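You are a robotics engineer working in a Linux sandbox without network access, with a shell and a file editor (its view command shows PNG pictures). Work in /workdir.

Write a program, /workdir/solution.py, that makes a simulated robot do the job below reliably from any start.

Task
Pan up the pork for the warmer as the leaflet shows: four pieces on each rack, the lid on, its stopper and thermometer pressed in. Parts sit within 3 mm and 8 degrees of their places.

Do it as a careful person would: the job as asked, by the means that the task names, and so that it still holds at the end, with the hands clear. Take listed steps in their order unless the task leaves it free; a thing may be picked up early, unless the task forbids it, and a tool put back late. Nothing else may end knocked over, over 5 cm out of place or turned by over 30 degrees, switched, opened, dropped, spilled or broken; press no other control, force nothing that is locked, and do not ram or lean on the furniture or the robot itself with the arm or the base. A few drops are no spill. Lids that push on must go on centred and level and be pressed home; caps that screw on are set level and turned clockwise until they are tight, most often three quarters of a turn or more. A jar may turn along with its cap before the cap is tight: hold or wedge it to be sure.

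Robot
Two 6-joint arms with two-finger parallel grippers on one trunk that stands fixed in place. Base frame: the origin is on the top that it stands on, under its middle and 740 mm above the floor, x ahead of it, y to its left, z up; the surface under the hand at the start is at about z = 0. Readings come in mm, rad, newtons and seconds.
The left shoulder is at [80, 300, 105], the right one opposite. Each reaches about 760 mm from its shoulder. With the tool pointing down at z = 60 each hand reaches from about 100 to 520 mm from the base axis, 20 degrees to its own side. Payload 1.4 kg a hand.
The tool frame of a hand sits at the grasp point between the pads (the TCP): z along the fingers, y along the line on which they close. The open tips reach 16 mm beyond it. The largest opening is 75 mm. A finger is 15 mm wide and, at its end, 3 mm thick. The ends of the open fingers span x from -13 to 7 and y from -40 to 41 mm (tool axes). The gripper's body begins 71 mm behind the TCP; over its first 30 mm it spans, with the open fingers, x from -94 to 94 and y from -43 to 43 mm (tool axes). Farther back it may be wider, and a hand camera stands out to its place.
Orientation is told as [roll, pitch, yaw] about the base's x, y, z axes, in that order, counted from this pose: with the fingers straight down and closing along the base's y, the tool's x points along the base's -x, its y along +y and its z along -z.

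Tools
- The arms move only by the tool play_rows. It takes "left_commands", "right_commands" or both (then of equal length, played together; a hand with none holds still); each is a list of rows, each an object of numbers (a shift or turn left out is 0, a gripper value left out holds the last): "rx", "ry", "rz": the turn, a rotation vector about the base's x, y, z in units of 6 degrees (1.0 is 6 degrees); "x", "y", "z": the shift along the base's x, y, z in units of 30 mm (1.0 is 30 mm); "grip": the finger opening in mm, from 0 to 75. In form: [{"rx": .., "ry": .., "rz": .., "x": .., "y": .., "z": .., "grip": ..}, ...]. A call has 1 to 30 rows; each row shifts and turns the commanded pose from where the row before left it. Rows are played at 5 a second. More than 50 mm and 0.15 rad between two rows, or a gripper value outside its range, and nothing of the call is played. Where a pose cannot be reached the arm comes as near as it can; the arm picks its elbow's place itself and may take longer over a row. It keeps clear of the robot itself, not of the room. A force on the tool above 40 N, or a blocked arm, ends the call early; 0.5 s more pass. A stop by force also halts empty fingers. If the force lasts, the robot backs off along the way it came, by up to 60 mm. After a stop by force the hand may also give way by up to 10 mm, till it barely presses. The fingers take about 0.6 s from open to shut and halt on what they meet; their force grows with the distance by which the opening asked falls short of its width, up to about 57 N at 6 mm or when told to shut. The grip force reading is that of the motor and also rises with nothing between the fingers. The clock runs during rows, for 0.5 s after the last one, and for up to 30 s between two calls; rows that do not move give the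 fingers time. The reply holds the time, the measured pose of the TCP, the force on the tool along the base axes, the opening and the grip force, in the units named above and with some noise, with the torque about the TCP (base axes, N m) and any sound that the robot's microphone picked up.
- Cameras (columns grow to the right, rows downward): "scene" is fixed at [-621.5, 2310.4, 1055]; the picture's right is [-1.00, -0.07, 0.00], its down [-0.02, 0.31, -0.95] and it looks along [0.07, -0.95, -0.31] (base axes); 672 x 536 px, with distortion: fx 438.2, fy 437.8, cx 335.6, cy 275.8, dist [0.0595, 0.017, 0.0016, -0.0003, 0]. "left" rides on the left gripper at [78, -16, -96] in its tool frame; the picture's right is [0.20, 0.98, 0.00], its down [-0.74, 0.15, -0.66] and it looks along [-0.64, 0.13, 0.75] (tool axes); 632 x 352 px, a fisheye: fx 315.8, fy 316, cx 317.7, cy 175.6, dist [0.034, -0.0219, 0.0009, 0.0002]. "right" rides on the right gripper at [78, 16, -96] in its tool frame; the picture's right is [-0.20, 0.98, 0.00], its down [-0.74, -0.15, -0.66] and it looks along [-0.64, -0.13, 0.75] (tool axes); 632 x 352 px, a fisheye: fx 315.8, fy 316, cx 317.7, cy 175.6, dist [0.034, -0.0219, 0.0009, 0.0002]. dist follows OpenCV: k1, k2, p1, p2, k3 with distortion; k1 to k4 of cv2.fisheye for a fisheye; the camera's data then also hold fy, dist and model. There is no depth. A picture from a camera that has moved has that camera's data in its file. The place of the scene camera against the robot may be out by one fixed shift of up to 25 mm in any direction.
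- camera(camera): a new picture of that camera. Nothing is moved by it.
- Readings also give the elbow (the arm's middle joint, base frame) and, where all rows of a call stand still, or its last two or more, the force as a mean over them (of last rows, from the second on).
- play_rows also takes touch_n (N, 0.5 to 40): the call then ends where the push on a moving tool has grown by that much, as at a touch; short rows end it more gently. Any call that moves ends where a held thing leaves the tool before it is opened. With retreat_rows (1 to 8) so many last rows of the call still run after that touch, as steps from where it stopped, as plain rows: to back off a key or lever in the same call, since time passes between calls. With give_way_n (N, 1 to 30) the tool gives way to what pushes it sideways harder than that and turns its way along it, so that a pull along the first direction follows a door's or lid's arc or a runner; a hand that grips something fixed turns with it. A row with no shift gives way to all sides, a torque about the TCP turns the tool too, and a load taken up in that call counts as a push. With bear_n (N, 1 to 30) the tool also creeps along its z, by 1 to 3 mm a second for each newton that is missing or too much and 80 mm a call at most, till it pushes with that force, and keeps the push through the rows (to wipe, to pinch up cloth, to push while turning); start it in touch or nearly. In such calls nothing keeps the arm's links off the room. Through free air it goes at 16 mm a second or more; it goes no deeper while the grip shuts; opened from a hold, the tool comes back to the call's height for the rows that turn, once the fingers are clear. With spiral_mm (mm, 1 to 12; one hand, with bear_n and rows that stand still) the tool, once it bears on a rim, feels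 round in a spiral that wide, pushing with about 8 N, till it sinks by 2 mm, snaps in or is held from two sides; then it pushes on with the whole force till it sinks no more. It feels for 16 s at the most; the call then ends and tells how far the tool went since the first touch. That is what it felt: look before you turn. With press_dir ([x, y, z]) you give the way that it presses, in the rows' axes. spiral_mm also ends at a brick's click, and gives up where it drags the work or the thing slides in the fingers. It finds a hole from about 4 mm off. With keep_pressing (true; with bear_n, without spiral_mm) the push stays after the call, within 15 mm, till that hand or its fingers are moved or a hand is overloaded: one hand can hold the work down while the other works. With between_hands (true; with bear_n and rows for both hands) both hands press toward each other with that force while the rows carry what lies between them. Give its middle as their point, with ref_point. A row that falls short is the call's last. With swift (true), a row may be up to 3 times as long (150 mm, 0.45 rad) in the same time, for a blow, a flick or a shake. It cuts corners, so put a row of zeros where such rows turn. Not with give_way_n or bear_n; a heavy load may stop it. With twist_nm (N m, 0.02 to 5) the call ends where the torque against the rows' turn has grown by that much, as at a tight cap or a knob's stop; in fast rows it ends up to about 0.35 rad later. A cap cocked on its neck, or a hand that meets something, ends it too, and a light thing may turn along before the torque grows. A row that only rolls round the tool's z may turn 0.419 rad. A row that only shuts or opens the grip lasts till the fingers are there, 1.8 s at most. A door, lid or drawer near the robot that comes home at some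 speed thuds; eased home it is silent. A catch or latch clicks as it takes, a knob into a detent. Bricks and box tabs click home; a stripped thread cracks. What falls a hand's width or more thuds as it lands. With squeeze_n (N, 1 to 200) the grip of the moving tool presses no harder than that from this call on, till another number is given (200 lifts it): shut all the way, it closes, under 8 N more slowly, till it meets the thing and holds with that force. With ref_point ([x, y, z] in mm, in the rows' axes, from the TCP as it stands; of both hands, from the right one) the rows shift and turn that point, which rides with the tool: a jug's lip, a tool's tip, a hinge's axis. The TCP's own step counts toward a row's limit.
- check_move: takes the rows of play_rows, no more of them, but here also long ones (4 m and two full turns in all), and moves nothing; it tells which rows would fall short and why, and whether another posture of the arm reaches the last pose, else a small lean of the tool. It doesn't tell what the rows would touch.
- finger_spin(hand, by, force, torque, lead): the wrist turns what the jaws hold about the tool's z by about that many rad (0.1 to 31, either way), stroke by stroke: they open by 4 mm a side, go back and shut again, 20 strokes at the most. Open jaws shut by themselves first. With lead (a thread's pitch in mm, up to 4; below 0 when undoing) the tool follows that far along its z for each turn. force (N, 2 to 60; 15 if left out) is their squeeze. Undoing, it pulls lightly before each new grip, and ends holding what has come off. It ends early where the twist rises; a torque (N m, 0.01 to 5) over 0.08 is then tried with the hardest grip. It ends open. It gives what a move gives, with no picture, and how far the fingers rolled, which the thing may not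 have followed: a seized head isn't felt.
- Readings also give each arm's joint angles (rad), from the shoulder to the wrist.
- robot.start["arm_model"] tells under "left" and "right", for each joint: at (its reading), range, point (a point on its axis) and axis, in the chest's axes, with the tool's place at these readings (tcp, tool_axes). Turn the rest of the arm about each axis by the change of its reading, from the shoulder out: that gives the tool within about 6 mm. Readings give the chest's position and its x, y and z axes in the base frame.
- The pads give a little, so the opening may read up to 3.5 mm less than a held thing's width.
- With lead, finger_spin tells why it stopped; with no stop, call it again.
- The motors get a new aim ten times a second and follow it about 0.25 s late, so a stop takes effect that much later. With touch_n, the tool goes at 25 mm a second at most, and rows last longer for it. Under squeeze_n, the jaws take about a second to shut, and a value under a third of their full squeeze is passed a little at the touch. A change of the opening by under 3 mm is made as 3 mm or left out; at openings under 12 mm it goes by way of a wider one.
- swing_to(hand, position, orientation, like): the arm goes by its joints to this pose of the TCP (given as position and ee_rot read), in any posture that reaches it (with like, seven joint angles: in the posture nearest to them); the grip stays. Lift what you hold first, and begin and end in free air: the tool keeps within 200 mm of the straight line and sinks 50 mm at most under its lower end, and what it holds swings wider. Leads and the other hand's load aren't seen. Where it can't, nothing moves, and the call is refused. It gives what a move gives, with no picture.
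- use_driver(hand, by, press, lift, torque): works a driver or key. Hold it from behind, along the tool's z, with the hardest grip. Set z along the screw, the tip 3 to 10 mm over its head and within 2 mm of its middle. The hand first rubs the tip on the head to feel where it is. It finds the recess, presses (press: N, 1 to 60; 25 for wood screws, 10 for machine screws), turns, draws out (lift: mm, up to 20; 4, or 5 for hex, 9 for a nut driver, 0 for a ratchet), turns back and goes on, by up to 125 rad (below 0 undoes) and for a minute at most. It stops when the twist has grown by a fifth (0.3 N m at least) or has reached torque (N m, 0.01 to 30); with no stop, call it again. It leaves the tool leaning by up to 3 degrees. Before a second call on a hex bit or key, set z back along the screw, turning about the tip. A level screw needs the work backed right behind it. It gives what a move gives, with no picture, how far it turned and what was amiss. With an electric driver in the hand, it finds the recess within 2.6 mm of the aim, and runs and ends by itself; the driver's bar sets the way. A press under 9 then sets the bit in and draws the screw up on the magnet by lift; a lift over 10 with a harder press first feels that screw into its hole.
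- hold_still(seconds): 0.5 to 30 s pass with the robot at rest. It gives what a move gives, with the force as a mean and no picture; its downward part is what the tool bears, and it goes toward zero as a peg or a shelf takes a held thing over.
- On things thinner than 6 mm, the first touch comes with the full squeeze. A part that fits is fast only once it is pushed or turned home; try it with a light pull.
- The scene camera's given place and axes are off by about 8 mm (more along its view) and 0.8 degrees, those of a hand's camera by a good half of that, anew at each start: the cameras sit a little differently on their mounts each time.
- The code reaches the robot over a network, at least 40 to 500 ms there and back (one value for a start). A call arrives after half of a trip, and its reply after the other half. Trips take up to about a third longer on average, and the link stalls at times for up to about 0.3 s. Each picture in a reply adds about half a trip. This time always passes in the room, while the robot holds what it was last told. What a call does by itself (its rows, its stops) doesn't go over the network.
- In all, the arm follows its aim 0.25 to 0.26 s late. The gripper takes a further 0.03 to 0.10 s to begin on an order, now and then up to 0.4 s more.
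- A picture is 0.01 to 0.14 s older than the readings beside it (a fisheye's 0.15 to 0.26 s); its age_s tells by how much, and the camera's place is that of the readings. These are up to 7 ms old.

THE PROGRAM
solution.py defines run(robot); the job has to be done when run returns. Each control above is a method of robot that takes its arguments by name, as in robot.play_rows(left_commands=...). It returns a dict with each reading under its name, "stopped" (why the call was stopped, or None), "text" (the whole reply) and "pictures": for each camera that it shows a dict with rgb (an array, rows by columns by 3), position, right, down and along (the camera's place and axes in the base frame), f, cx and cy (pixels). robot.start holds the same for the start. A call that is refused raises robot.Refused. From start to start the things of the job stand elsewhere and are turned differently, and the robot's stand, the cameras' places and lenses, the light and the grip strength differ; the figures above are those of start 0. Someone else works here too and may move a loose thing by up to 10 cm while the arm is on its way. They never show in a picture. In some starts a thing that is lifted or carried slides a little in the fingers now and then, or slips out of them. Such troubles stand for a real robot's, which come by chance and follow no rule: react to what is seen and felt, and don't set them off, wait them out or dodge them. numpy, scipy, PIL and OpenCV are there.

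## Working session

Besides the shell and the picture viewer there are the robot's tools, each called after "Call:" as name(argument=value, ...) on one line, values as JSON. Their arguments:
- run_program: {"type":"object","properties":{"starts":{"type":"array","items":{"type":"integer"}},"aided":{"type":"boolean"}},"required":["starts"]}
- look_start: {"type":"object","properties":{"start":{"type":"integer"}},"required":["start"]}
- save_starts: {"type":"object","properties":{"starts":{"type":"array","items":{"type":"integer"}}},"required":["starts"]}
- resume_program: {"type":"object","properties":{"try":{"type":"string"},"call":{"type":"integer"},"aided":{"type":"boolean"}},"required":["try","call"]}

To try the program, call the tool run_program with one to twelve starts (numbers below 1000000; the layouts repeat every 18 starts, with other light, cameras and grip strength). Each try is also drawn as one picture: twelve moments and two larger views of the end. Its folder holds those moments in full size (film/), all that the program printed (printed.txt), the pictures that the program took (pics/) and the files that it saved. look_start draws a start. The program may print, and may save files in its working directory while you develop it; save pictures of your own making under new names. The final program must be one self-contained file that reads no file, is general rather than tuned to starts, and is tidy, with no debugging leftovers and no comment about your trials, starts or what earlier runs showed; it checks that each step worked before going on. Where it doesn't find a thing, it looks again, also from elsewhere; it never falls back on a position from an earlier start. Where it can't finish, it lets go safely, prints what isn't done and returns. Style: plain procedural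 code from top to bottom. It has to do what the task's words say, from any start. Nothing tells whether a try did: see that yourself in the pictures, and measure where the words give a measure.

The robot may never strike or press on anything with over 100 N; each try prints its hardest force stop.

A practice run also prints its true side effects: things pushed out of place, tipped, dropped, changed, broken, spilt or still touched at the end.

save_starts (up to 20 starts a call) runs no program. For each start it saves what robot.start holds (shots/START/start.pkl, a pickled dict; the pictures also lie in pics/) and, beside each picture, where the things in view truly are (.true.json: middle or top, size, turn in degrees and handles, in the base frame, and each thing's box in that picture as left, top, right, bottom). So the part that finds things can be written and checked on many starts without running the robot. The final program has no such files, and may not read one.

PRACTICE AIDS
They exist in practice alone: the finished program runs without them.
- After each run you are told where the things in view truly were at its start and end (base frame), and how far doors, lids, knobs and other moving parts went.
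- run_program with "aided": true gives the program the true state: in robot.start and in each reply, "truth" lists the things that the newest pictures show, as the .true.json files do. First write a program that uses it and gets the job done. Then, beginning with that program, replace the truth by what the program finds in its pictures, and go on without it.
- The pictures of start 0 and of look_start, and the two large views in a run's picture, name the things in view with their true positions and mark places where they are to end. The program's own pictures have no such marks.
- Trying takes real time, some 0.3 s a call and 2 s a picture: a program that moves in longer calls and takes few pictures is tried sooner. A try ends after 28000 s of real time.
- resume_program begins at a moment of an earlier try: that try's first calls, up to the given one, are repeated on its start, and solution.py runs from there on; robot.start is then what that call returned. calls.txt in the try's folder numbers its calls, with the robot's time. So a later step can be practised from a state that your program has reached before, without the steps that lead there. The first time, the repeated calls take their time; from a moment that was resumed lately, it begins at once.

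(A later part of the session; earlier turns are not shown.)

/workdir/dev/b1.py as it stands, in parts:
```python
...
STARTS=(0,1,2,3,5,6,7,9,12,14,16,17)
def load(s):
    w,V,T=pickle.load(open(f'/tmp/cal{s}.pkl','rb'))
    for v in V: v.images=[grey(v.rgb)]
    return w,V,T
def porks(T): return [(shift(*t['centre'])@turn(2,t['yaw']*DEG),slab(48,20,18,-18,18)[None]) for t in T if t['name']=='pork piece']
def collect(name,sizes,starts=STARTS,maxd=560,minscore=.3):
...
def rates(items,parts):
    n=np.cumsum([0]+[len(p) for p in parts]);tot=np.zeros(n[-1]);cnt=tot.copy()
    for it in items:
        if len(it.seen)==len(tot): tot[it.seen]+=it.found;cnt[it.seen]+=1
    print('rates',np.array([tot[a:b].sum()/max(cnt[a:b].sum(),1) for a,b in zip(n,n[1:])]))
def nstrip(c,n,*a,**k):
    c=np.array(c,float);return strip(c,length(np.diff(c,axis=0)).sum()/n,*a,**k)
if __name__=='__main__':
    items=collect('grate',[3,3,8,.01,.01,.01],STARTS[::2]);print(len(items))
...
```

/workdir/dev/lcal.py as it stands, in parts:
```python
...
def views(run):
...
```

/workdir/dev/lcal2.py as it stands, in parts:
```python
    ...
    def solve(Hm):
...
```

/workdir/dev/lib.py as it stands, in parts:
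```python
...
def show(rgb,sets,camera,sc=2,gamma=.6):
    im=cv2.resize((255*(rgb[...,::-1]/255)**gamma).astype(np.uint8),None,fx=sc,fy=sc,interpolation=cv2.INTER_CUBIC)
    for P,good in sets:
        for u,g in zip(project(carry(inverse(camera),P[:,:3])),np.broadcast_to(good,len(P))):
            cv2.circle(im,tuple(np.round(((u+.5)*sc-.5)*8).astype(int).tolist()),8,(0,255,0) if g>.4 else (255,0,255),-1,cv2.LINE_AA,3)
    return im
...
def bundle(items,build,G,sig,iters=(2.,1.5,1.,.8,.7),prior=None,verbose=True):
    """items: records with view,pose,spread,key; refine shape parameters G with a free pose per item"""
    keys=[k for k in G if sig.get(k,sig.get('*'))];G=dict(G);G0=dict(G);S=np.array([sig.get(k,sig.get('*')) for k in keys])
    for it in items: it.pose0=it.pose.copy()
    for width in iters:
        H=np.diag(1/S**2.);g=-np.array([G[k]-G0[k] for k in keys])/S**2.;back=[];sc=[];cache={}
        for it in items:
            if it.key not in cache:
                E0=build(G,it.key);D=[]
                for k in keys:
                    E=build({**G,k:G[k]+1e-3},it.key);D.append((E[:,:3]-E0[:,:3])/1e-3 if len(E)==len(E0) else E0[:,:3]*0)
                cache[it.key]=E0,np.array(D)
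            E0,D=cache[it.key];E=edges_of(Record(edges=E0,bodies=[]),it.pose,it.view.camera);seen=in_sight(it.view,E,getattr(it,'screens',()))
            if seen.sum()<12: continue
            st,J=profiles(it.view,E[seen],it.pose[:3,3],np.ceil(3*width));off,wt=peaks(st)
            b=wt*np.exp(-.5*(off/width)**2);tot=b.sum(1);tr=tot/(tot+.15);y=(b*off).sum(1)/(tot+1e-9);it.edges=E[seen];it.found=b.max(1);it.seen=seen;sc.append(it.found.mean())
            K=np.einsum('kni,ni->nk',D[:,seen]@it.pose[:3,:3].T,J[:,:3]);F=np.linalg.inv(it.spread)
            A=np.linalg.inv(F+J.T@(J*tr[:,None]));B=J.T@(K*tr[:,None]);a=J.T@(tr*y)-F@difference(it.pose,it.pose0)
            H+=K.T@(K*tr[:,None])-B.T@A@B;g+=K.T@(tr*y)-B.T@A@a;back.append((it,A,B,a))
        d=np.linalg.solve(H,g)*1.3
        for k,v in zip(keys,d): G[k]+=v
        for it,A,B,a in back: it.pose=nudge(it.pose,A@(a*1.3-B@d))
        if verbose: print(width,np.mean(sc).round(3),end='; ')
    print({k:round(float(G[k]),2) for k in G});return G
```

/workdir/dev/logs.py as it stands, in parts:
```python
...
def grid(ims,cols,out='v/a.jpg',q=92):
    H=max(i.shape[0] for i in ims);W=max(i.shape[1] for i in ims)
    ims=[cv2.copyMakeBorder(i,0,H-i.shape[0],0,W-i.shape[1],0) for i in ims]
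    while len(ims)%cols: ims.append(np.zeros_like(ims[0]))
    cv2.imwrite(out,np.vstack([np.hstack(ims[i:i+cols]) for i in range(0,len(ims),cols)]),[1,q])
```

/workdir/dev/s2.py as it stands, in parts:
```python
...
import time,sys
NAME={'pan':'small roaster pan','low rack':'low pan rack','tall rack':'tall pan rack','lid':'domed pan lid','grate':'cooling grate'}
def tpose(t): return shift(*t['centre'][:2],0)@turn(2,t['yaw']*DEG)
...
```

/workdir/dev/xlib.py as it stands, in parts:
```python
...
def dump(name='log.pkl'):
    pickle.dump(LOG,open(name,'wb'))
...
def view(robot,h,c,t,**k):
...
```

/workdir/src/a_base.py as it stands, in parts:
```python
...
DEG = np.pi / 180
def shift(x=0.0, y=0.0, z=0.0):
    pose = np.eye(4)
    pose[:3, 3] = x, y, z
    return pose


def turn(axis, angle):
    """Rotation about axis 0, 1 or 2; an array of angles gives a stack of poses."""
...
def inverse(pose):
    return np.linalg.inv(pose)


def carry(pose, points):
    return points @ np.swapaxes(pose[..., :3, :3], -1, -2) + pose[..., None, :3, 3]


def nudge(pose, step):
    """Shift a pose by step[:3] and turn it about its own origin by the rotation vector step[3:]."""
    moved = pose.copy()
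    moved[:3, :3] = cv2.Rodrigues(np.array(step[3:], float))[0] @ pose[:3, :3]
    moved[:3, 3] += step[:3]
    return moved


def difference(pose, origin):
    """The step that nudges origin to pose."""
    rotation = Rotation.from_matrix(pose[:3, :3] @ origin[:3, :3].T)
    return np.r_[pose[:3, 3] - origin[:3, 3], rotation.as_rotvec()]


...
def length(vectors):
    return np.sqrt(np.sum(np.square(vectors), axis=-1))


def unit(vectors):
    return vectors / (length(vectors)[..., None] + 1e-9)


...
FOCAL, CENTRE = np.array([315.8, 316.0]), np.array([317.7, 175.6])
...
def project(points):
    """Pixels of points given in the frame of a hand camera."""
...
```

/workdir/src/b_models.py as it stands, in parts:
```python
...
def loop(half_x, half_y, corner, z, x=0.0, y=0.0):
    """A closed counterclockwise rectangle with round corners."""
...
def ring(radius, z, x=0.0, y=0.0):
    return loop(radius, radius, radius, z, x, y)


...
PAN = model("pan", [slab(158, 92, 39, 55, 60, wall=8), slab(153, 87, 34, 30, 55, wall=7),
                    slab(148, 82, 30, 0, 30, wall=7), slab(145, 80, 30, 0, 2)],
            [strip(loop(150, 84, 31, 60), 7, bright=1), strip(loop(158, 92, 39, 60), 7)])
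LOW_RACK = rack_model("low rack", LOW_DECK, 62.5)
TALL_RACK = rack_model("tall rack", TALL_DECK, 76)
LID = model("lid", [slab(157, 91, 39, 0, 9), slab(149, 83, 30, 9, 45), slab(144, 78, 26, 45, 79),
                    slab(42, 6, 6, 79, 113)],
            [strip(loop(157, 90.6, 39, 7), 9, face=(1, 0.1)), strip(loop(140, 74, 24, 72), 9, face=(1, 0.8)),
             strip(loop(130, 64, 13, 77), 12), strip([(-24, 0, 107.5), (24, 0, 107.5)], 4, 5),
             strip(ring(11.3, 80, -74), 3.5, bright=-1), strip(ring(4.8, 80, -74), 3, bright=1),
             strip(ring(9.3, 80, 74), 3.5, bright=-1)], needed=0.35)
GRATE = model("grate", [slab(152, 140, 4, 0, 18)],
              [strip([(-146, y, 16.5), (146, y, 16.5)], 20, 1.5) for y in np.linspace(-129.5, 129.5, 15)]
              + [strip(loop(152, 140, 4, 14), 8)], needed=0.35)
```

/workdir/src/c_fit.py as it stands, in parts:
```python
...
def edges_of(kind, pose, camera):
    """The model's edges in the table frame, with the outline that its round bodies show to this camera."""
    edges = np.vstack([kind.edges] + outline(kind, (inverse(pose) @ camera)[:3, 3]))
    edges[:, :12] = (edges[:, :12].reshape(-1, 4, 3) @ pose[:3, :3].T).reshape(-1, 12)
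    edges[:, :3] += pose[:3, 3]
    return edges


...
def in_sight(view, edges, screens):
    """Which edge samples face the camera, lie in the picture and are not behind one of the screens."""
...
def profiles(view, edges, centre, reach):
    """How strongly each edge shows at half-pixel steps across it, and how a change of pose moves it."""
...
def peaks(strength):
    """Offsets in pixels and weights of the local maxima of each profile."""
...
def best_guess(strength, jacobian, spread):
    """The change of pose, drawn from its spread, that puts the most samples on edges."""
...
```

```bash
cd /workdir; cat > dev/b2.py <<'E'
from b1 import *
items=collect('pan',[3,3,6,.01,.01,.01]);print(len(items))
parts=lambda G:[nstrip(loop(G['ia'],G['ib'],G['ir'],G['iz']),120,bright=1),nstrip(loop(158,G['ob'],G['or'],60),120)]
G=bundle(items,lambda G,k:np.vstack(parts(G)),{'ia':150,'ib':84,'ir':31,'iz':60,'ob':92,'or':39},{'*':3},iters=(2,2,2,1.5,1.5,1,1,1,.7,.7,.7));rates(items,parts(G))
print(np.mean([it.pose[2,3] for it in items]),np.std([it.pose[2,3] for it in items]))
ims=[]
for it in items[::max(len(items)//12,1)][:12]:
    u=project(carry(inverse(it.view.camera),it.edges[:,:3]));c=(u.min(0)+u.max(0))/2
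    im=show(it.view.rgb,[(it.edges[::3],it.found[::3])],it.view.camera,2);ims.append(cv2.getRectSubPix(im,(640,500),tuple(c*2)))
grid(ims,3)
E
python3 dev/b2.py
```

```text
63
2 0.867; 2 0.869; 2 0.868; 1.5 0.852; 1.5 0.857; 1 0.824; 1 0.829; 1 0.83; 0.7 0.79; 0.7 0.795; 0.7 0.795; {'ia': 149.49, 'ib': 83.5, 'ir': 31.54, 'iz': 60.37, 'ob': 92.15, 'or': 39.59}
rates [0.86 0.73]
1.0598200972089122 1.2441342217572626
```

View /workdir/v/a.jpg

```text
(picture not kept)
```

```bash
cd /workdir; sed -i 's/strip(loop(150, 84, 31, 60), 7, bright=1), strip(loop(158, 92, 39, 60), 7)/strip(loop(149.5, 83.5, 31.5, 60), 7, bright=1), strip(loop(158, 92, 39.5, 60), 7)/' src/b_models.py
cat > dev/g1.py <<'E'
# per-view camera poses from all big things together
from b1 import *
KINDS={k.name:k for k in (PAN,LID,GRATE,LOW_RACK,TALL_RACK)}
NAME={'pan':'small roaster pan','low rack':'low pan rack','tall rack':'tall pan rack','lid':'domed pan lid','grate':'cooling grate'}
def one(s):
    w,V,T=load(s);TT={t['name']:t for t in T}
    P0={n:shift(*TT[NAME[n]]['centre'][:2],0)@turn(2,TT[NAME[n]]['yaw']*DEG) for n in KINDS};P={n:p.copy() for n,p in P0.items()}
    scr={n:[(P[m],KINDS[m].slabs) for m in('pan','lid') if m!=n]+porks(T) for n in KINDS};names=list(KINDS)
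    for v in V:
        v.seen={n:in_sight(v,edges_of(k,P[n],v.camera),scr[n]) for n,k in KINDS.items()}
        for n,k in KINDS.items(): v.seen[n]&=length(edges_of(k,P[n],v.camera)[:,:3]-v.camera[:3,3])<700
        v.cam0=v.camera.copy()
    V=[v for v in V if sum(x.sum() for x in v.seen.values())>120]
    Sv=np.diag(np.array([6,6,6,.012,.012,.012])**2)
    for v in V:
        E=np.vstack([edges_of(k,P[n],v.camera)[v.seen[n]] for n,k in KINDS.items()]);c=E[:,:3].mean(0)
        d=best_guess(*profiles(v,E,c,14),Sv*.5);M=nudge(shift(*c),d)@shift(*-c);v.camera=inverse(M)@v.camera
    for width in (2,2,1.5,1.5,1,1,1,.7,.7,.7,.7):
        H=np.diag(np.tile([.35,.35,.35*DEG],5)**-2.);g=-H@np.concatenate([difference(P[n],P0[n])[[0,1,5]] for n in names]);back=[]
        for v in V:
            Js=[];Ks=[];ys=[];ts=[];v.sc={}
            for i,(n,k) in enumerate(KINDS.items()):
                E=edges_of(k,P[n],v.camera)[v.seen[n]]
                if len(E)<5: continue
                st,J=profiles(v,E,P[n][:3,3],np.ceil(3*width));off,wt=peaks(st);b=wt*np.exp(-.5*(off/width)**2);tot=b.sum(1)
                K=np.zeros((len(E),15));K[:,3*i:3*i+3]=J[:,[0,1,5]];Ks.append(K);Js.append(-np.hstack([J[:,:3],np.cross(E[:,:3]-v.camera[:3,3],J[:,:3])]));ys.append((b*off).sum(1)/(tot+1e-9));ts.append(tot/(tot+.15));v.sc[n]=(len(E),round(b.max(1).mean(),2))
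            J,K,y,tr=np.vstack(Js),np.vstack(Ks),np.concatenate(ys),np.concatenate(ts)
            F=np.linalg.inv(Sv*9);v.info=J.T@(J*tr[:,None]);A=np.linalg.inv(F+v.info);B=J.T@(K*tr[:,None]);a=J.T@(tr*y)-F@difference(v.camera,v.cam0)
            H+=K.T@(K*tr[:,None])-B.T@A@B;g+=K.T@(tr*y)-B.T@A@a;back.append((v,A,B,a))
        d=np.linalg.solve(H,g)
        for i,n in enumerate(names): P[n]=nudge(P[n],np.r_[d[3*i:3*i+2],0,0,0,d[3*i+2]])
        for v,A,B,a in back: v.camera=nudge(v.camera,A@(a-B@d))
    print(s,[difference(P[n],P0[n])[[0,1,5]]*[1,1,57] for n in names])
    for v in V: print(' ',v.hand,v.n,difference(v.camera,v.cam0)*[1,1,1,57,57,57],{n[:3]:(a,float(b)) for n,(a,b) in v.sc.items()}) if len(sys.argv)>2 else 0
    return [dict(s=s,hand=v.hand,n=v.n,joints=v.joints,camera=v.camera,info=v.info,sc=v.sc,mount=w.arms[v.hand].camera) for v in V],P
if __name__=='__main__':
    if len(sys.argv)>1: one(int(sys.argv[1]))
    else: pickle.dump({s:one(s) for s in STARTS},open('/tmp/views.pkl','wb'))
E
python3 dev/g1.py 1 v; time python3 dev/g1.py
```

```text
1 [array([-0.2 , -0.1 , -0.05]), array([0.06, 0.66, 0.  ]), array([-0.09, -2.19,  0.1 ]), array([-0.01,  0.78,  0.35]), array([ 0.25,  0.85, -0.43])]
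  right 10 [-5.94  6.25  2.86 -0.95 -0.64 -0.14] {'pan': (108, 0.53), 'gra': (276, 0.74)}
  right 13 [-1.63  5.37  4.89 -0.8  -0.32  0.25] {'pan': (72, 0.54), 'gra': (307, 0.79)}
  right 16 [ 1.63  3.75  1.17 -0.71  0.13  0.37] {'pan': (87, 0.72), 'gra': (272, 0.73)}
  right 19 [ 1.36  5.04  1.33 -0.76  0.16  0.13] {'pan': (170, 0.65), 'lid': (178, 0.63), 'gra': (128, 0.7)}
  right 22 [-7.62 -0.09 -2.8   0.18 -0.42 -0.27] {'pan': (121, 0.53), 'lid': (69, 0.49), 'gra': (202, 0.74)}
  right 25 [-7.25 -1.02 -5.99  0.16 -1.04 -0.15] {'pan': (162, 0.62), 'lid': (50, 0.59), 'gra': (157, 0.79)}
  left 35 [ 1.19 -3.65 -0.1   0.4   0.1  -0.18] {'pan': (152, 0.81), 'lid': (40, 0.71), 'low': (250, 0.77), 'tal': (29, 0.83)}
  left 38 [-1.32 -0.82 -1.76  0.06 -0.27 -0.02] {'pan': (154, 0.77), 'lid': (192, 0.66), 'low': (11, 0.67), 'tal': (259, 0.78)}
  left 41 [-2.15  1.55 -0.74 -0.19 -0.26 -0.01] {'pan': (125, 0.73), 'lid': (186, 0.52), 'gra': (244, 0.67), 'tal': (158, 0.7)}
  left 44 [-3.06 -0.78 -1.35  0.02 -0.43 -0.06] {'pan': (142, 0.7), 'lid': (196, 0.6), 'gra': (144, 0.57), 'tal': (116, 0.74)}
  left 47 [ 3.2   7.13 -1.11 -0.8   0.41  0.33] {'pan': (119, 0.65), 'lid': (29, 0.45), 'gra': (234, 0.84)}
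  left 50 [ 5.91 -7.21  5.31  1.07  0.65 -0.12] {'pan': (23, 0.69), 'lid': (22, 0.09), 'gra': (264, 0.82)}
  left 53 [-1.97  1.92 -2.46 -0.18 -0.43 -0.2 ] {'pan': (166, 0.85), 'lid': (102, 0.36), 'gra': (210, 0.76), 'low': (54, 0.73), 'tal': (196, 0.61)}
  left 56 [-3.34  1.07 -1.61 -0.07 -0.45 -0.04] {'pan': (162, 0.78), 'lid': (181, 0.54), 'gra': (206, 0.75), 'low': (214, 0.82), 'tal': (264, 0.6)}
  left 59 [-0.01 -5.25 -2.17  0.67 -0.1  -0.02] {'pan': (11, 0.86), 'lid': (206, 0.59), 'low': (264, 0.8), 'tal': (233, 0.78)}
  left 62 [ 2.17 -0.7   0.66  0.06  0.27 -0.17] {'pan': (27, 0.84), 'low': (190, 0.82), 'tal': (94, 0.82)}
0 [array([ 0.36, -0.07,  0.06]), array([ 1.43, -0.22,  0.09]), array([-0.67, -1.86,  0.06]), array([-0.8 ,  1.07,  0.35]), array([-0.34,  1.08, -0.33])]
1 [array([-0.2 , -0.1 , -0.05]), array([0.06, 0.66, 0.  ]), array([-0.09, -2.19,  0.1 ]), array([-0.01,  0.78,  0.35]), array([ 0.25,  0.85, -0.43])]
2 [array([-0.42, -0.26, -0.16]), array([0.6 , 0.5 , 0.05]), array([-0.19, -2.19, -0.32]), array([0.07, 0.9 , 0.28]), array([-0.06,  1.04, -0.36])]
3 [array([ 0.18, -0.15, -0.27]), array([0.88, 0.25, 0.26]), array([-0.48, -1.98, -0.01]), array([-0.35,  1.08,  0.1 ]), array([-0.23,  0.78,  0.43])]
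5 [array([ 0.17,  0.1 , -0.07]), array([0.83, 0.33, 0.37]), array([-0.4 , -2.26, -0.03]), array([-0.32,  0.94,  0.26]), array([-0.28,  0.89,  0.02])]
6 [array([-0.27,  0.09,  0.47]), array([ 0.53, -0.22,  0.2 ]), array([-0.06, -2.43,  0.1 ]), array([-0.09,  1.31, -0.3 ]), array([-0.12,  1.24, -0.02])]
7 [array([-0.14, -0.03, -0.14]), array([0.66, 0.15, 0.22]), array([-0.26, -2.19,  0.04]), array([-0.24,  1.23,  0.39]), array([-0.01,  0.83,  0.47])]
9 [array([-0.37,  0.18,  0.24]), array([ 0.64, -0.29,  0.07]), array([-0.03, -1.15, -0.45]), array([0.02, 0.71, 0.3 ]), array([-0.27,  0.54, -0.46])]
12 [array([-0.64, -0.12,  0.34]), array([ 0.92, -0.03,  0.08]), array([ 0.02, -1.94,  0.02]), array([-0.59,  1.13, -0.03]), array([0.3 , 0.96, 0.03])]
14 [array([0.25, 0.06, 0.1 ]), array([0.4 , 0.36, 0.64]), array([-0.47, -2.06,  0.23]), array([-0.34,  0.87,  0.55]), array([ 0.17,  0.77, -0.22])]
16 [array([ 0.31,  0.4 , -0.38]), array([ 0.74, -0.3 ,  0.23]), array([-0.53, -1.8 ,  0.34]), array([-0.39,  0.83,  0.29]), array([-0.11,  0.88,  0.54])]
17 [array([-0.95,  0.5 ,  0.18]), array([1.14, 0.11, 0.39]), array([-0.13, -1.95, -0.02]), array([-0.08,  0.57,  0.07]), array([ 0.01,  0.78, -0.07])]
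real	0m15.368s
user	0m20.003s
sys	0m0.308s
```

```bash
cd /workdir; cat > dev/g2.py <<'E'
# per-view camera poses + lens parameters + model scale
from b1 import *
import lib
from g1 import KINDS,NAME
def one(s,lens=1.,tight=.35,shape=1e-3):
    w,V,T=load(s);TT={t['name']:t for t in T}
    P0={n:shift(*TT[NAME[n]]['centre'][:2],0)@turn(2,TT[NAME[n]]['yaw']*DEG) for n in KINDS};P={n:p.copy() for n,p in P0.items()}
    scr={n:[(P[m],KINDS[m].slabs) for m in('pan','lid') if m!=n]+porks(T) for n in KINDS};names=list(KINDS)
    old={v['n']:v for v in pickle.load(open('/tmp/views.pkl','rb'))[s][0]};V=[v for v in V if v.n in old]
    for v in V:
        v.camera=old[v.n]['camera']
        v.seen={n:in_sight(v,edges_of(k,P[n],v.camera),scr[n]) for n,k in KINDS.items()}
        for n,k in KINDS.items(): v.seen[n]&=length(edges_of(k,P[n],v.camera)[:,:3]-v.camera[:3,3])<700
        v.cam0=v.camera.copy()
    Sv=np.diag(np.array([6,6,6,.012,.012,.012])**2);X=np.zeros(8+10)
    def setlens(x):
        lib.FOCAL[:]=np.array([315.8,316.])*(1+x[0]/100);lib.CENTRE[:]=np.array([317.7,175.6])+x[1:3];lib.DISTORTION=(0.034+x[3]/100,-0.0219,0.0009,0.0002)
    for width in (2,2,2,2,1.5,1.5,1.5,1,1,1,.7,.7,.7,.7):
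        sg=np.r_[[.35,.35,.35*DEG],np.tile([tight,tight,.5*DEG],4),np.tile([1,3,3,1],2)*lens,np.tile([1,3],5)*shape]
        H=np.diag(sg**-2.);g=-H@np.r_[np.concatenate([difference(P[n],P0[n])[[0,1,5]] for n in names]),X];back=[];tot_sc=[]
        for v in V:
            Js=[];Ks=[];ys=[];ts=[];v.sc={};o=4*(v.hand=='right');x=X[o:o+4]
            for i,(n,k) in enumerate(KINDS.items()):
                k2=Record(edges=k.edges.copy(),bodies=[]);k2.edges[:,:2]*=1+X[8+2*i]/100;k2.edges[:,2]+=X[9+2*i]
                E=edges_of(k2,P[n],v.camera)[v.seen[n]]
                if len(E)<5: continue
                setlens(x);st,J=profiles(v,E,P[n][:3,3],np.ceil(3*width));off,wt=peaks(st);b=wt*np.exp(-.5*(off/width)**2);tot=b.sum(1)
                K=np.zeros((len(E),33));K[:,3*i:3*i+3]=J[:,[0,1,5]];K[:,23+2*i]=np.sum(J[:,:2]*(E[:,:2]-P[n][:2,3]),1)/100;K[:,24+2*i]=J[:,2]
                pc=carry(inverse(v.camera),E[:,:3]);u=project(pc);al=unit(project(carry(inverse(v.camera),E[:,:3]+E[:,3:6]))-u);ac=al[:,::-1]*[1,-1]
                for j in range(4): setlens(x+np.eye(4)[j]*.1);K[:,15+o+j]=np.sum((project(pc)-u)*ac,1)*10
                Ks.append(K);Js.append(-np.hstack([J[:,:3],np.cross(E[:,:3]-v.camera[:3,3],J[:,:3])]));ys.append((b*off).sum(1)/(tot+1e-9));ts.append(tot/(tot+.15));v.sc[n]=(len(E),round(b.max(1).mean(),2));tot_sc+=list(b.max(1))
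            J,K,y,tr=np.vstack(Js),np.vstack(Ks),np.concatenate(ys),np.concatenate(ts);tr=tr*4
            F=np.linalg.inv(Sv*9);v.info=J.T@(J*tr[:,None])/4;A=np.linalg.inv(F+v.info*4);B=J.T@(K*tr[:,None]);a=J.T@(tr*y)-F@difference(v.camera,v.cam0)
            H+=K.T@(K*tr[:,None])-B.T@A@B;g+=K.T@(tr*y)-B.T@A@a;back.append((v,A,B,a))
        d=np.linalg.solve(H,g);X+=d[15:]
        for i,n in enumerate(names): P[n]=nudge(P[n],np.r_[d[3*i:3*i+2],0,0,0,d[3*i+2]])
        for v,A,B,a in back: v.camera=nudge(v.camera,A@(a-B@d))
    setlens(np.zeros(4))
    print(s,np.mean(tot_sc).round(3),np.concatenate([difference(P[n],P0[n])[[0,1]] for n in names[1:]]).round(1),X[:8].round(1) if lens>.01 else '',X[8:].round(1) if shape>.01 else '')
    return [dict(s=s,hand=v.hand,n=v.n,joints=v.joints,camera=v.camera,info=v.info,sc=v.sc,mount=w.arms[v.hand].camera) for v in V],P
if __name__=='__main__':
    for a in ((1e-3,5,1e-3),(1,5,1e-3),(1,.35,1)):
        print(a)
        for s in STARTS[:6]: one(s,*a)
E
time OMP_NUM_THREADS=1 python3 dev/g2.py
```

```text
(0.001, 5, 0.001)
0 0.691 [ 1.3 -0.5 -1.3 -2.6 -1.5  1.7 -0.6  1.4]  
1 0.708 [ 0.4  0.9  0.1 -4.2  0.2  1.3  0.5  1.3]  
2 0.685 [ 1.2  1.1  0.7 -3.8  0.   1.6  0.   1.9]  
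3 0.696 [ 0.8  0.3 -0.8 -2.8 -0.6  1.9 -0.3  1.4]  
5 0.703 [ 0.9 -0.  -0.8 -4.2 -0.4  1.6 -0.1  1. ]  
6 0.683 [ 1.  -0.8 -0.4 -3.7  0.7  1.8  0.9  1.4]  
(1, 5, 0.001)
0 0.693 [ 1.4 -0.2 -1.1 -2.9 -1.2  1.8 -0.5  1.4] [-0.6  1.4  0.2  0.1 -1.7 -2.7  0.3  0.6] 
1 0.715 [ 0.3  1.3 -0.2 -4.2 -0.   1.3  0.1  1.5] [-1.1  1.4 -0.2  0.1 -1.5  1.2 -0.1  0.5] 
2 0.69 [ 1.2  1.1  0.4 -3.4 -0.   1.6 -0.1  1.9] [ 0.2  3.1  0.4 -0.4 -1.3  3.4  1.   1.3] 
3 0.699 [ 0.7  0.4 -0.9 -2.6 -0.7  2.2 -0.3  1.6] [-0.6  1.3 -0.3 -0.1 -1.1 -4.1 -2.3  0.5] 
5 0.709 [ 0.8  0.1 -1.1 -4.2 -0.4  1.6 -0.2  1.2] [-0.5  0.6 -0.7 -0.2 -1.7 -1.   0.9  1. ] 
6 0.687 [ 0.9 -0.8 -0.4 -3.6  0.8  1.9  1.   1.3] [-0.   1.9  0.9 -0.1 -0.2  3.6  0.2  0.9] 
(1, 0.35, 1)
0 0.721 [ 0.2 -0.5  0.1  1.2 -0.4  0.3 -0.2 -0.1] [ 0.4  0.8  0.6  0.1 -1.  -3.  -4.1 -0.5] [-0.2  0.9 -0.4  0.1 -1.9 -1.2 -0.2  1.2 -0.2  1.4]
1 0.736 [-0.2  0.2  0.1  0.   0.3  0.1 -0.  -0. ] [-0.1  0.6  0.8  0.2  0.6  1.6 -5.3 -1. ] [-0.3  0.4 -0.  -0.6 -1.8 -1.1 -0.4  1.9 -0.4  1. ]
2 0.72 [ 0.1 -0.  -0.1  0.6  0.  -0.  -0.1 -0. ] [-0.6  0.2  0.9  0.1 -0.2  2.1 -5.7  0. ] [-0.5  0.7 -0.2 -1.2 -1.9 -1.  -0.1  3.1 -0.3  0.9]
3 0.723 [ 0.3 -0.1 -0.1  0.8 -0.1  0.3 -0.2 -0.1] [-0.1  0.6  0.5  0.1  0.2 -1.6 -6.2 -0.6] [-0.3  0.4 -0.2 -0.8 -1.6 -1.3 -0.6  2.4 -0.3  0.9]
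5 0.729 [-0.1  0.1  0.   0.   0.4  0.2 -0.5 -0.2] [ 0.3  0.   0.1 -0.2 -0.1 -4.4 -3.1 -0.8] [-0.5  0.8 -0.3 -0.  -2.   0.4 -0.3 -0.1 -0.5  0.5]
6 0.709 [-0.4 -0.4  0.4  0.8  0.1  0.3 -0.  -0.1] [ 0.2  1.1  1.3  0.1  0.8  0.8 -4.8 -0.6] [-0.4  0.2 -0.3 -0.7 -1.8 -1.4 -0.2  1.9 -0.4  1. ]
real	0m28.441s
user	0m28.183s
sys	0m0.174s
```

```bash
cd /workdir; cat > dev/g3.py <<'E'
# global adjustment of shapes over all starts, free camera per view, objects anchored by truth
from b1 import *
import lib
from g1 import KINDS,NAME
def rack(G,d):
    z=G[d];e=[nstrip([(-128,y,z),(128,y,z)],13,1.2) for y in np.linspace(-G['rw'],G['rw'],11)]
    for x,r,n in((-G['re'],G['rr'],22),(-G['rd'],G['rr'],22),(G['rd'],G['rr'],22),(G['re'],G['rr'],22),(-G['re'],G['r0'],11),(G['re'],G['r0'],11)): e.append(nstrip([(x,-56,z+r),(x,56,z+r)],n,1.5))
    return [np.vstack(e[:11]),np.vstack(e[11:15]),np.vstack(e[15:]),nstrip([(0,-22,z+G['rt']),(0,22,z+G['rt'])],11,2)]
def parts(G,n):
    if n=='pan': return [nstrip(loop(G['ia'],G['ib'],G['ir'],60),110,bright=1),nstrip(loop(G['oa'],G['ob'],G['or'],G['oz']),110)]
    if n=='low rack': return rack(G,'lz')
    if n=='tall rack': return rack(G,'tz')
    if n=='grate': return [np.vstack([nstrip([(-140,y,G['gz']),(140,y,G['gz'])],14,1.5) for y in np.linspace(-G['gb'],G['gb'],15)]),nstrip(loop(G['goa'],G['gob'],4,G['goz']),140)]
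    if n=='lid': return [nstrip(loop(G['fa'],G['fb'],G['fr'],G['fz']),100,face=(1,.1)),nstrip(loop(G['sa'],G['sb'],G['sr'],G['sz']),90,face=(1,.8)),nstrip(loop(G['ta'],G['tb'],G['tr'],G['tz2']),64),
        nstrip([(-24,0,G['hz']),(24,0,G['hz'])],12,5),nstrip(ring(G['R1'],G['Rz'],-G['Rx']),20,bright=-1),nstrip(ring(G['r1'],G['Rz'],-G['Rx']),10,bright=1),nstrip(ring(G['R2'],G['Rz'],G['Rx2']),17,bright=-1)]
G=dict(ia=149.5,ib=83.5,ir=31.5,oa=158,ob=92,oz=60,lz=8.5,tz=61,rw=60,re=134,rd=73.5,rr=7.3,r0=0,rt=31,gz=16,gb=127.2,goa=150,gob=138,goz=14,fa=157,fb=90.6,fr=39,fz=7,sa=140,sb=74,sr=24,sz=72,ta=130,tb=64,tr=13,tz2=77,hz=107.5,R1=11.3,r1=4.8,R2=9.3,Rz=80,Rx=74,Rx2=74,f=0,k=0,cx=0,cy=0);G['or']=39.5
def setlens(G):
    lib.FOCAL[:]=np.array([315.8,316.])*(1+G['f']/100);lib.CENTRE[:]=np.array([317.7+G['cx'],175.6+G['cy']]);lib.DISTORTION=(0.034+G['k']/100,-0.0219,0.0009,0.0002)
def main(G,parts=parts,fixed=(),iters=(2,2,2,2,1.5,1.5,1.5,1,1,1,1,.7,.7,.7,.7,.7)):
    keys=list(G);G0=dict(G);names=list(KINDS);D={};OLD=pickle.load(open('/tmp/views.pkl','rb'));nk=len(keys)
    for s in STARTS:
        w,V,T=load(s);TT={t['name']:t for t in T};P0={n:shift(*TT[NAME[n]]['centre'][:2],0)@turn(2,TT[NAME[n]]['yaw']*DEG) for n in KINDS}
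        old={v['n']:v for v in OLD[s][0]};V=[v for v in V if v.n in old]
        scr={n:[(P0[m],KINDS[m].slabs) for m in('pan','lid') if m!=n]+porks(T) for n in KINDS}
        for v in V:
            v.camera=old[v.n]['camera'];v.cam0=v.camera.copy();v.seen={};v.mount=old[v.n]['mount'];v.s=s;v.E={}
            for n in KINDS:
                E=edges_of(Record(edges=np.vstack(parts(G,n)),bodies=[]),P0[n],v.camera);v.seen[n]=in_sight(v,E,scr[n])&(length(E[:,:3]-v.camera[:3,3])<650)
        D[s]=Record(V=V,P0=P0,P={n:p.copy() for n,p in P0.items()})
    for width in iters:
        sg=np.r_[[1e-3 if k in fixed else 3 for k in keys],np.tile([.3,.3,.3*DEG],5*len(D))];H=np.diag(sg**-2.)
        g=-H@np.r_[[G[k]-G0[k] for k in keys],np.concatenate([difference(d.P[n],d.P0[n])[[0,1,5]] for d in D.values() for n in names])];back=[]
        M={n:np.vstack(parts(G,n)) for n in names};dM={n:np.array([(np.vstack(parts({**G,k:G[k]+1e-3},n))[:,:3]-M[n][:,:3])*1e3 for k in keys]) for n in names}
        tot={n:np.zeros((2,len(M[n]))) for n in names}
        for si,d in enumerate(D.values()):
          idx=np.r_[:nk,nk+15*si:nk+15*si+15]
          for v in d.V:
            Js=[];Ks=[];ys=[];ts=[];v.sc={}
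            for i,n in enumerate(names):
                m=v.seen[n];E=edges_of(Record(edges=M[n],bodies=[]),d.P[n],v.camera)[m]
                if len(E)<5: continue
                setlens(G);st,J=profiles(v,E,d.P[n][:3,3],np.ceil(3*width));off,wt=peaks(st);b=wt*np.exp(-.5*(off/width)**2);t=b.sum(1);tot[n][0,m]+=b.max(1);tot[n][1,m]+=1;v.sc[n]=(len(E),round(b.max(1).mean(),2));v.E[n]=E,b.max(1)
                K=np.zeros((len(E),nk+15));K[:,nk+3*i:nk+3*i+3]=J[:,[0,1,5]];K[:,:nk]=np.einsum('kni,ni->nk',dM[n][:,m]@d.P[n][:3,:3].T,J[:,:3])
                pc=carry(inverse(v.camera),E[:,:3]);u=project(pc);al=unit(project(carry(inverse(v.camera),E[:,:3]+E[:,3:6]))-u);ac=al[:,::-1]*[1,-1]
                for k in('f','k','cx','cy'): setlens({**G,k:G[k]+.1});K[:,keys.index(k)]=np.sum((project(pc)-u)*ac,1)*10
                Ks.append(K);Js.append(-np.hstack([J[:,:3],np.cross(E[:,:3]-v.camera[:3,3],J[:,:3])]));ys.append((b*off).sum(1)/(t+1e-9));ts.append(t/(t+.15))
            if not Js: continue
            J,K,y,tr=np.vstack(Js),np.vstack(Ks),np.concatenate(ys),np.concatenate(ts)
            F=np.diag(np.array([20,20,20,.04,.04,.04])**-2.);v.info=J.T@(J*tr[:,None]);A=np.linalg.inv(F+v.info);B=J.T@(K*tr[:,None]);a=J.T@(tr*y)-F@difference(v.camera,v.cam0)
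            H[np.ix_(idx,idx)]+=K.T@(K*tr[:,None])-B.T@A@B;g[idx]+=K.T@(tr*y)-B.T@A@a;back.append((v,A,B,a,idx))
        x=np.linalg.solve(H,g)*1.3
        for k,u in zip(keys,x): G[k]+=u
        for si,d in enumerate(D.values()):
            for i,n in enumerate(names): u=x[nk+15*si+3*i:];d.P[n]=nudge(d.P[n],np.r_[u[:2],0,0,0,u[2]])
        for v,A,B,a,idx in back: v.camera=nudge(v.camera,A@(a*1.3-B@x[idx]))
    setlens(G);print({k:round(float(u),2) for k,u in G.items()})
    for n in names:
        c=np.cumsum([0]+[len(p) for p in parts(G,n)]);print(n,np.array([tot[n][0,a:b].sum()/tot[n][1,a:b].sum() for a,b in zip(c,c[1:])]),np.mean([difference(d.P[n],d.P0[n])[:2] for d in D.values()],0),np.std([difference(d.P[n],d.P0[n])[:2] for d in D.values()],0))
    pickle.dump({s:([dict(s=s,hand=v.hand,n=v.n,joints=v.joints,camera=v.camera,info=v.info,sc=v.sc,mount=v.mount) for v in d.V if v.sc],d.P) for s,d in D.items()},open('/tmp/views2.pkl','wb'))
    return D
if __name__=='__main__':
    D=main(dict(G));D=main(dict(G),fixed=('f','k','cx','cy'))
    ims=[]
    for s in (1,2,5,9,14,16):
        v=max(D[s].V,key=lambda v:v.sc.get('grate',(0,))[0]/v.camera[2,3]);E,f=v.E['grate'];u=project(carry(inverse(v.camera),E[:,:3]));c=(u.min(0)+u.max(0))/2
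        ims.append(cv2.getRectSubPix(show(v.rgb,[(E[::2],f[::2])],v.camera,2.5),(900,640),tuple(c*2.5)))
    grid(ims,2)
E
time OMP_NUM_THREADS=1 python3 dev/g3.py
```

```text
{'ia': 148.81, 'ib': 82.93, 'ir': 31.03, 'oa': 157.61, 'ob': 91.76, 'oz': 59.23, 'lz': 7.81, 'tz': 60.42, 'rw': 60.01, 're': 133.62, 'rd': 73.47, 'rr': 6.86, 'r0': 6.53, 'rt': 32.39, 'gz': 17.1, 'gb': 126.34, 'goa': 150.95, 'gob': 137.35, 'goz': 11.28, 'fa': 156.27, 'fb': 90.2, 'fr': 38.26, 'fz': 5.77, 'sa': 139.46, 'sb': 73.59, 'sr': 22.96, 'sz': 70.68, 'ta': 131.01, 'tb': 65.09, 'tr': 13.06, 'tz2': 76.03, 'hz': 107.31, 'R1': 11.39, 'r1': 4.19, 'R2': 9.28, 'Rz': 78.96, 'Rx': 73.3, 'Rx2': 73.29, 'f': 0.51, 'k': -0.21, 'cx': -0.09, 'cy': 0.12, 'or': 39.58}
pan [0.8  0.69] [ 0.17 -0.05] [0.21 0.3 ]
lid [0.87 0.61 0.34 0.92 0.91 0.72 0.91] [-0.06  0.08] [0.25 0.24]
grate [0.88 0.78] [-0.06 -0.1 ] [0.11 0.23]
low rack [0.84 0.68 0.63 0.94] [0.09 0.12] [0.23 0.3 ]
tall rack [0.84 0.53 0.52 0.77] [-0.15 -0.04] [0.19 0.16]
{'ia': 148.77, 'ib': 82.91, 'ir': 31.03, 'oa': 157.58, 'ob': 91.74, 'oz': 59.23, 'lz': 7.94, 'tz': 60.43, 'rw': 60.02, 're': 133.63, 'rd': 73.48, 'rr': 6.94, 'r0': 6.6, 'rt': 32.36, 'gz': 17.02, 'gb': 126.41, 'goa': 150.94, 'gob': 137.38, 'goz': 11.39, 'fa': 156.28, 'fb': 90.19, 'fr': 38.25, 'fz': 5.73, 'sa': 139.49, 'sb': 73.62, 'sr': 22.96, 'sz': 70.72, 'ta': 131.07, 'tb': 65.13, 'tr': 13.04, 'tz2': 76.11, 'hz': 107.27, 'R1': 11.4, 'r1': 4.19, 'R2': 9.29, 'Rz': 78.98, 'Rx': 73.35, 'Rx2': 73.3, 'f': 0.0, 'k': 0.0, 'cx': -0.0, 'cy': 0.0, 'or': 39.6}
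pan [0.8  0.69] [ 0.23 -0.05] [0.21 0.3 ]
lid [0.87 0.61 0.34 0.92 0.91 0.72 0.91] [-0.03  0.1 ] [0.25 0.26]
grate [0.88 0.78] [-0.12 -0.1 ] [0.11 0.24]
low rack [0.84 0.68 0.63 0.94] [0.06 0.08] [0.25 0.31]
tall rack [0.84 0.53 0.52 0.77] [-0.14 -0.02] [0.19 0.16]
real	0m48.313s
user	0m47.611s
sys	0m0.631s
```

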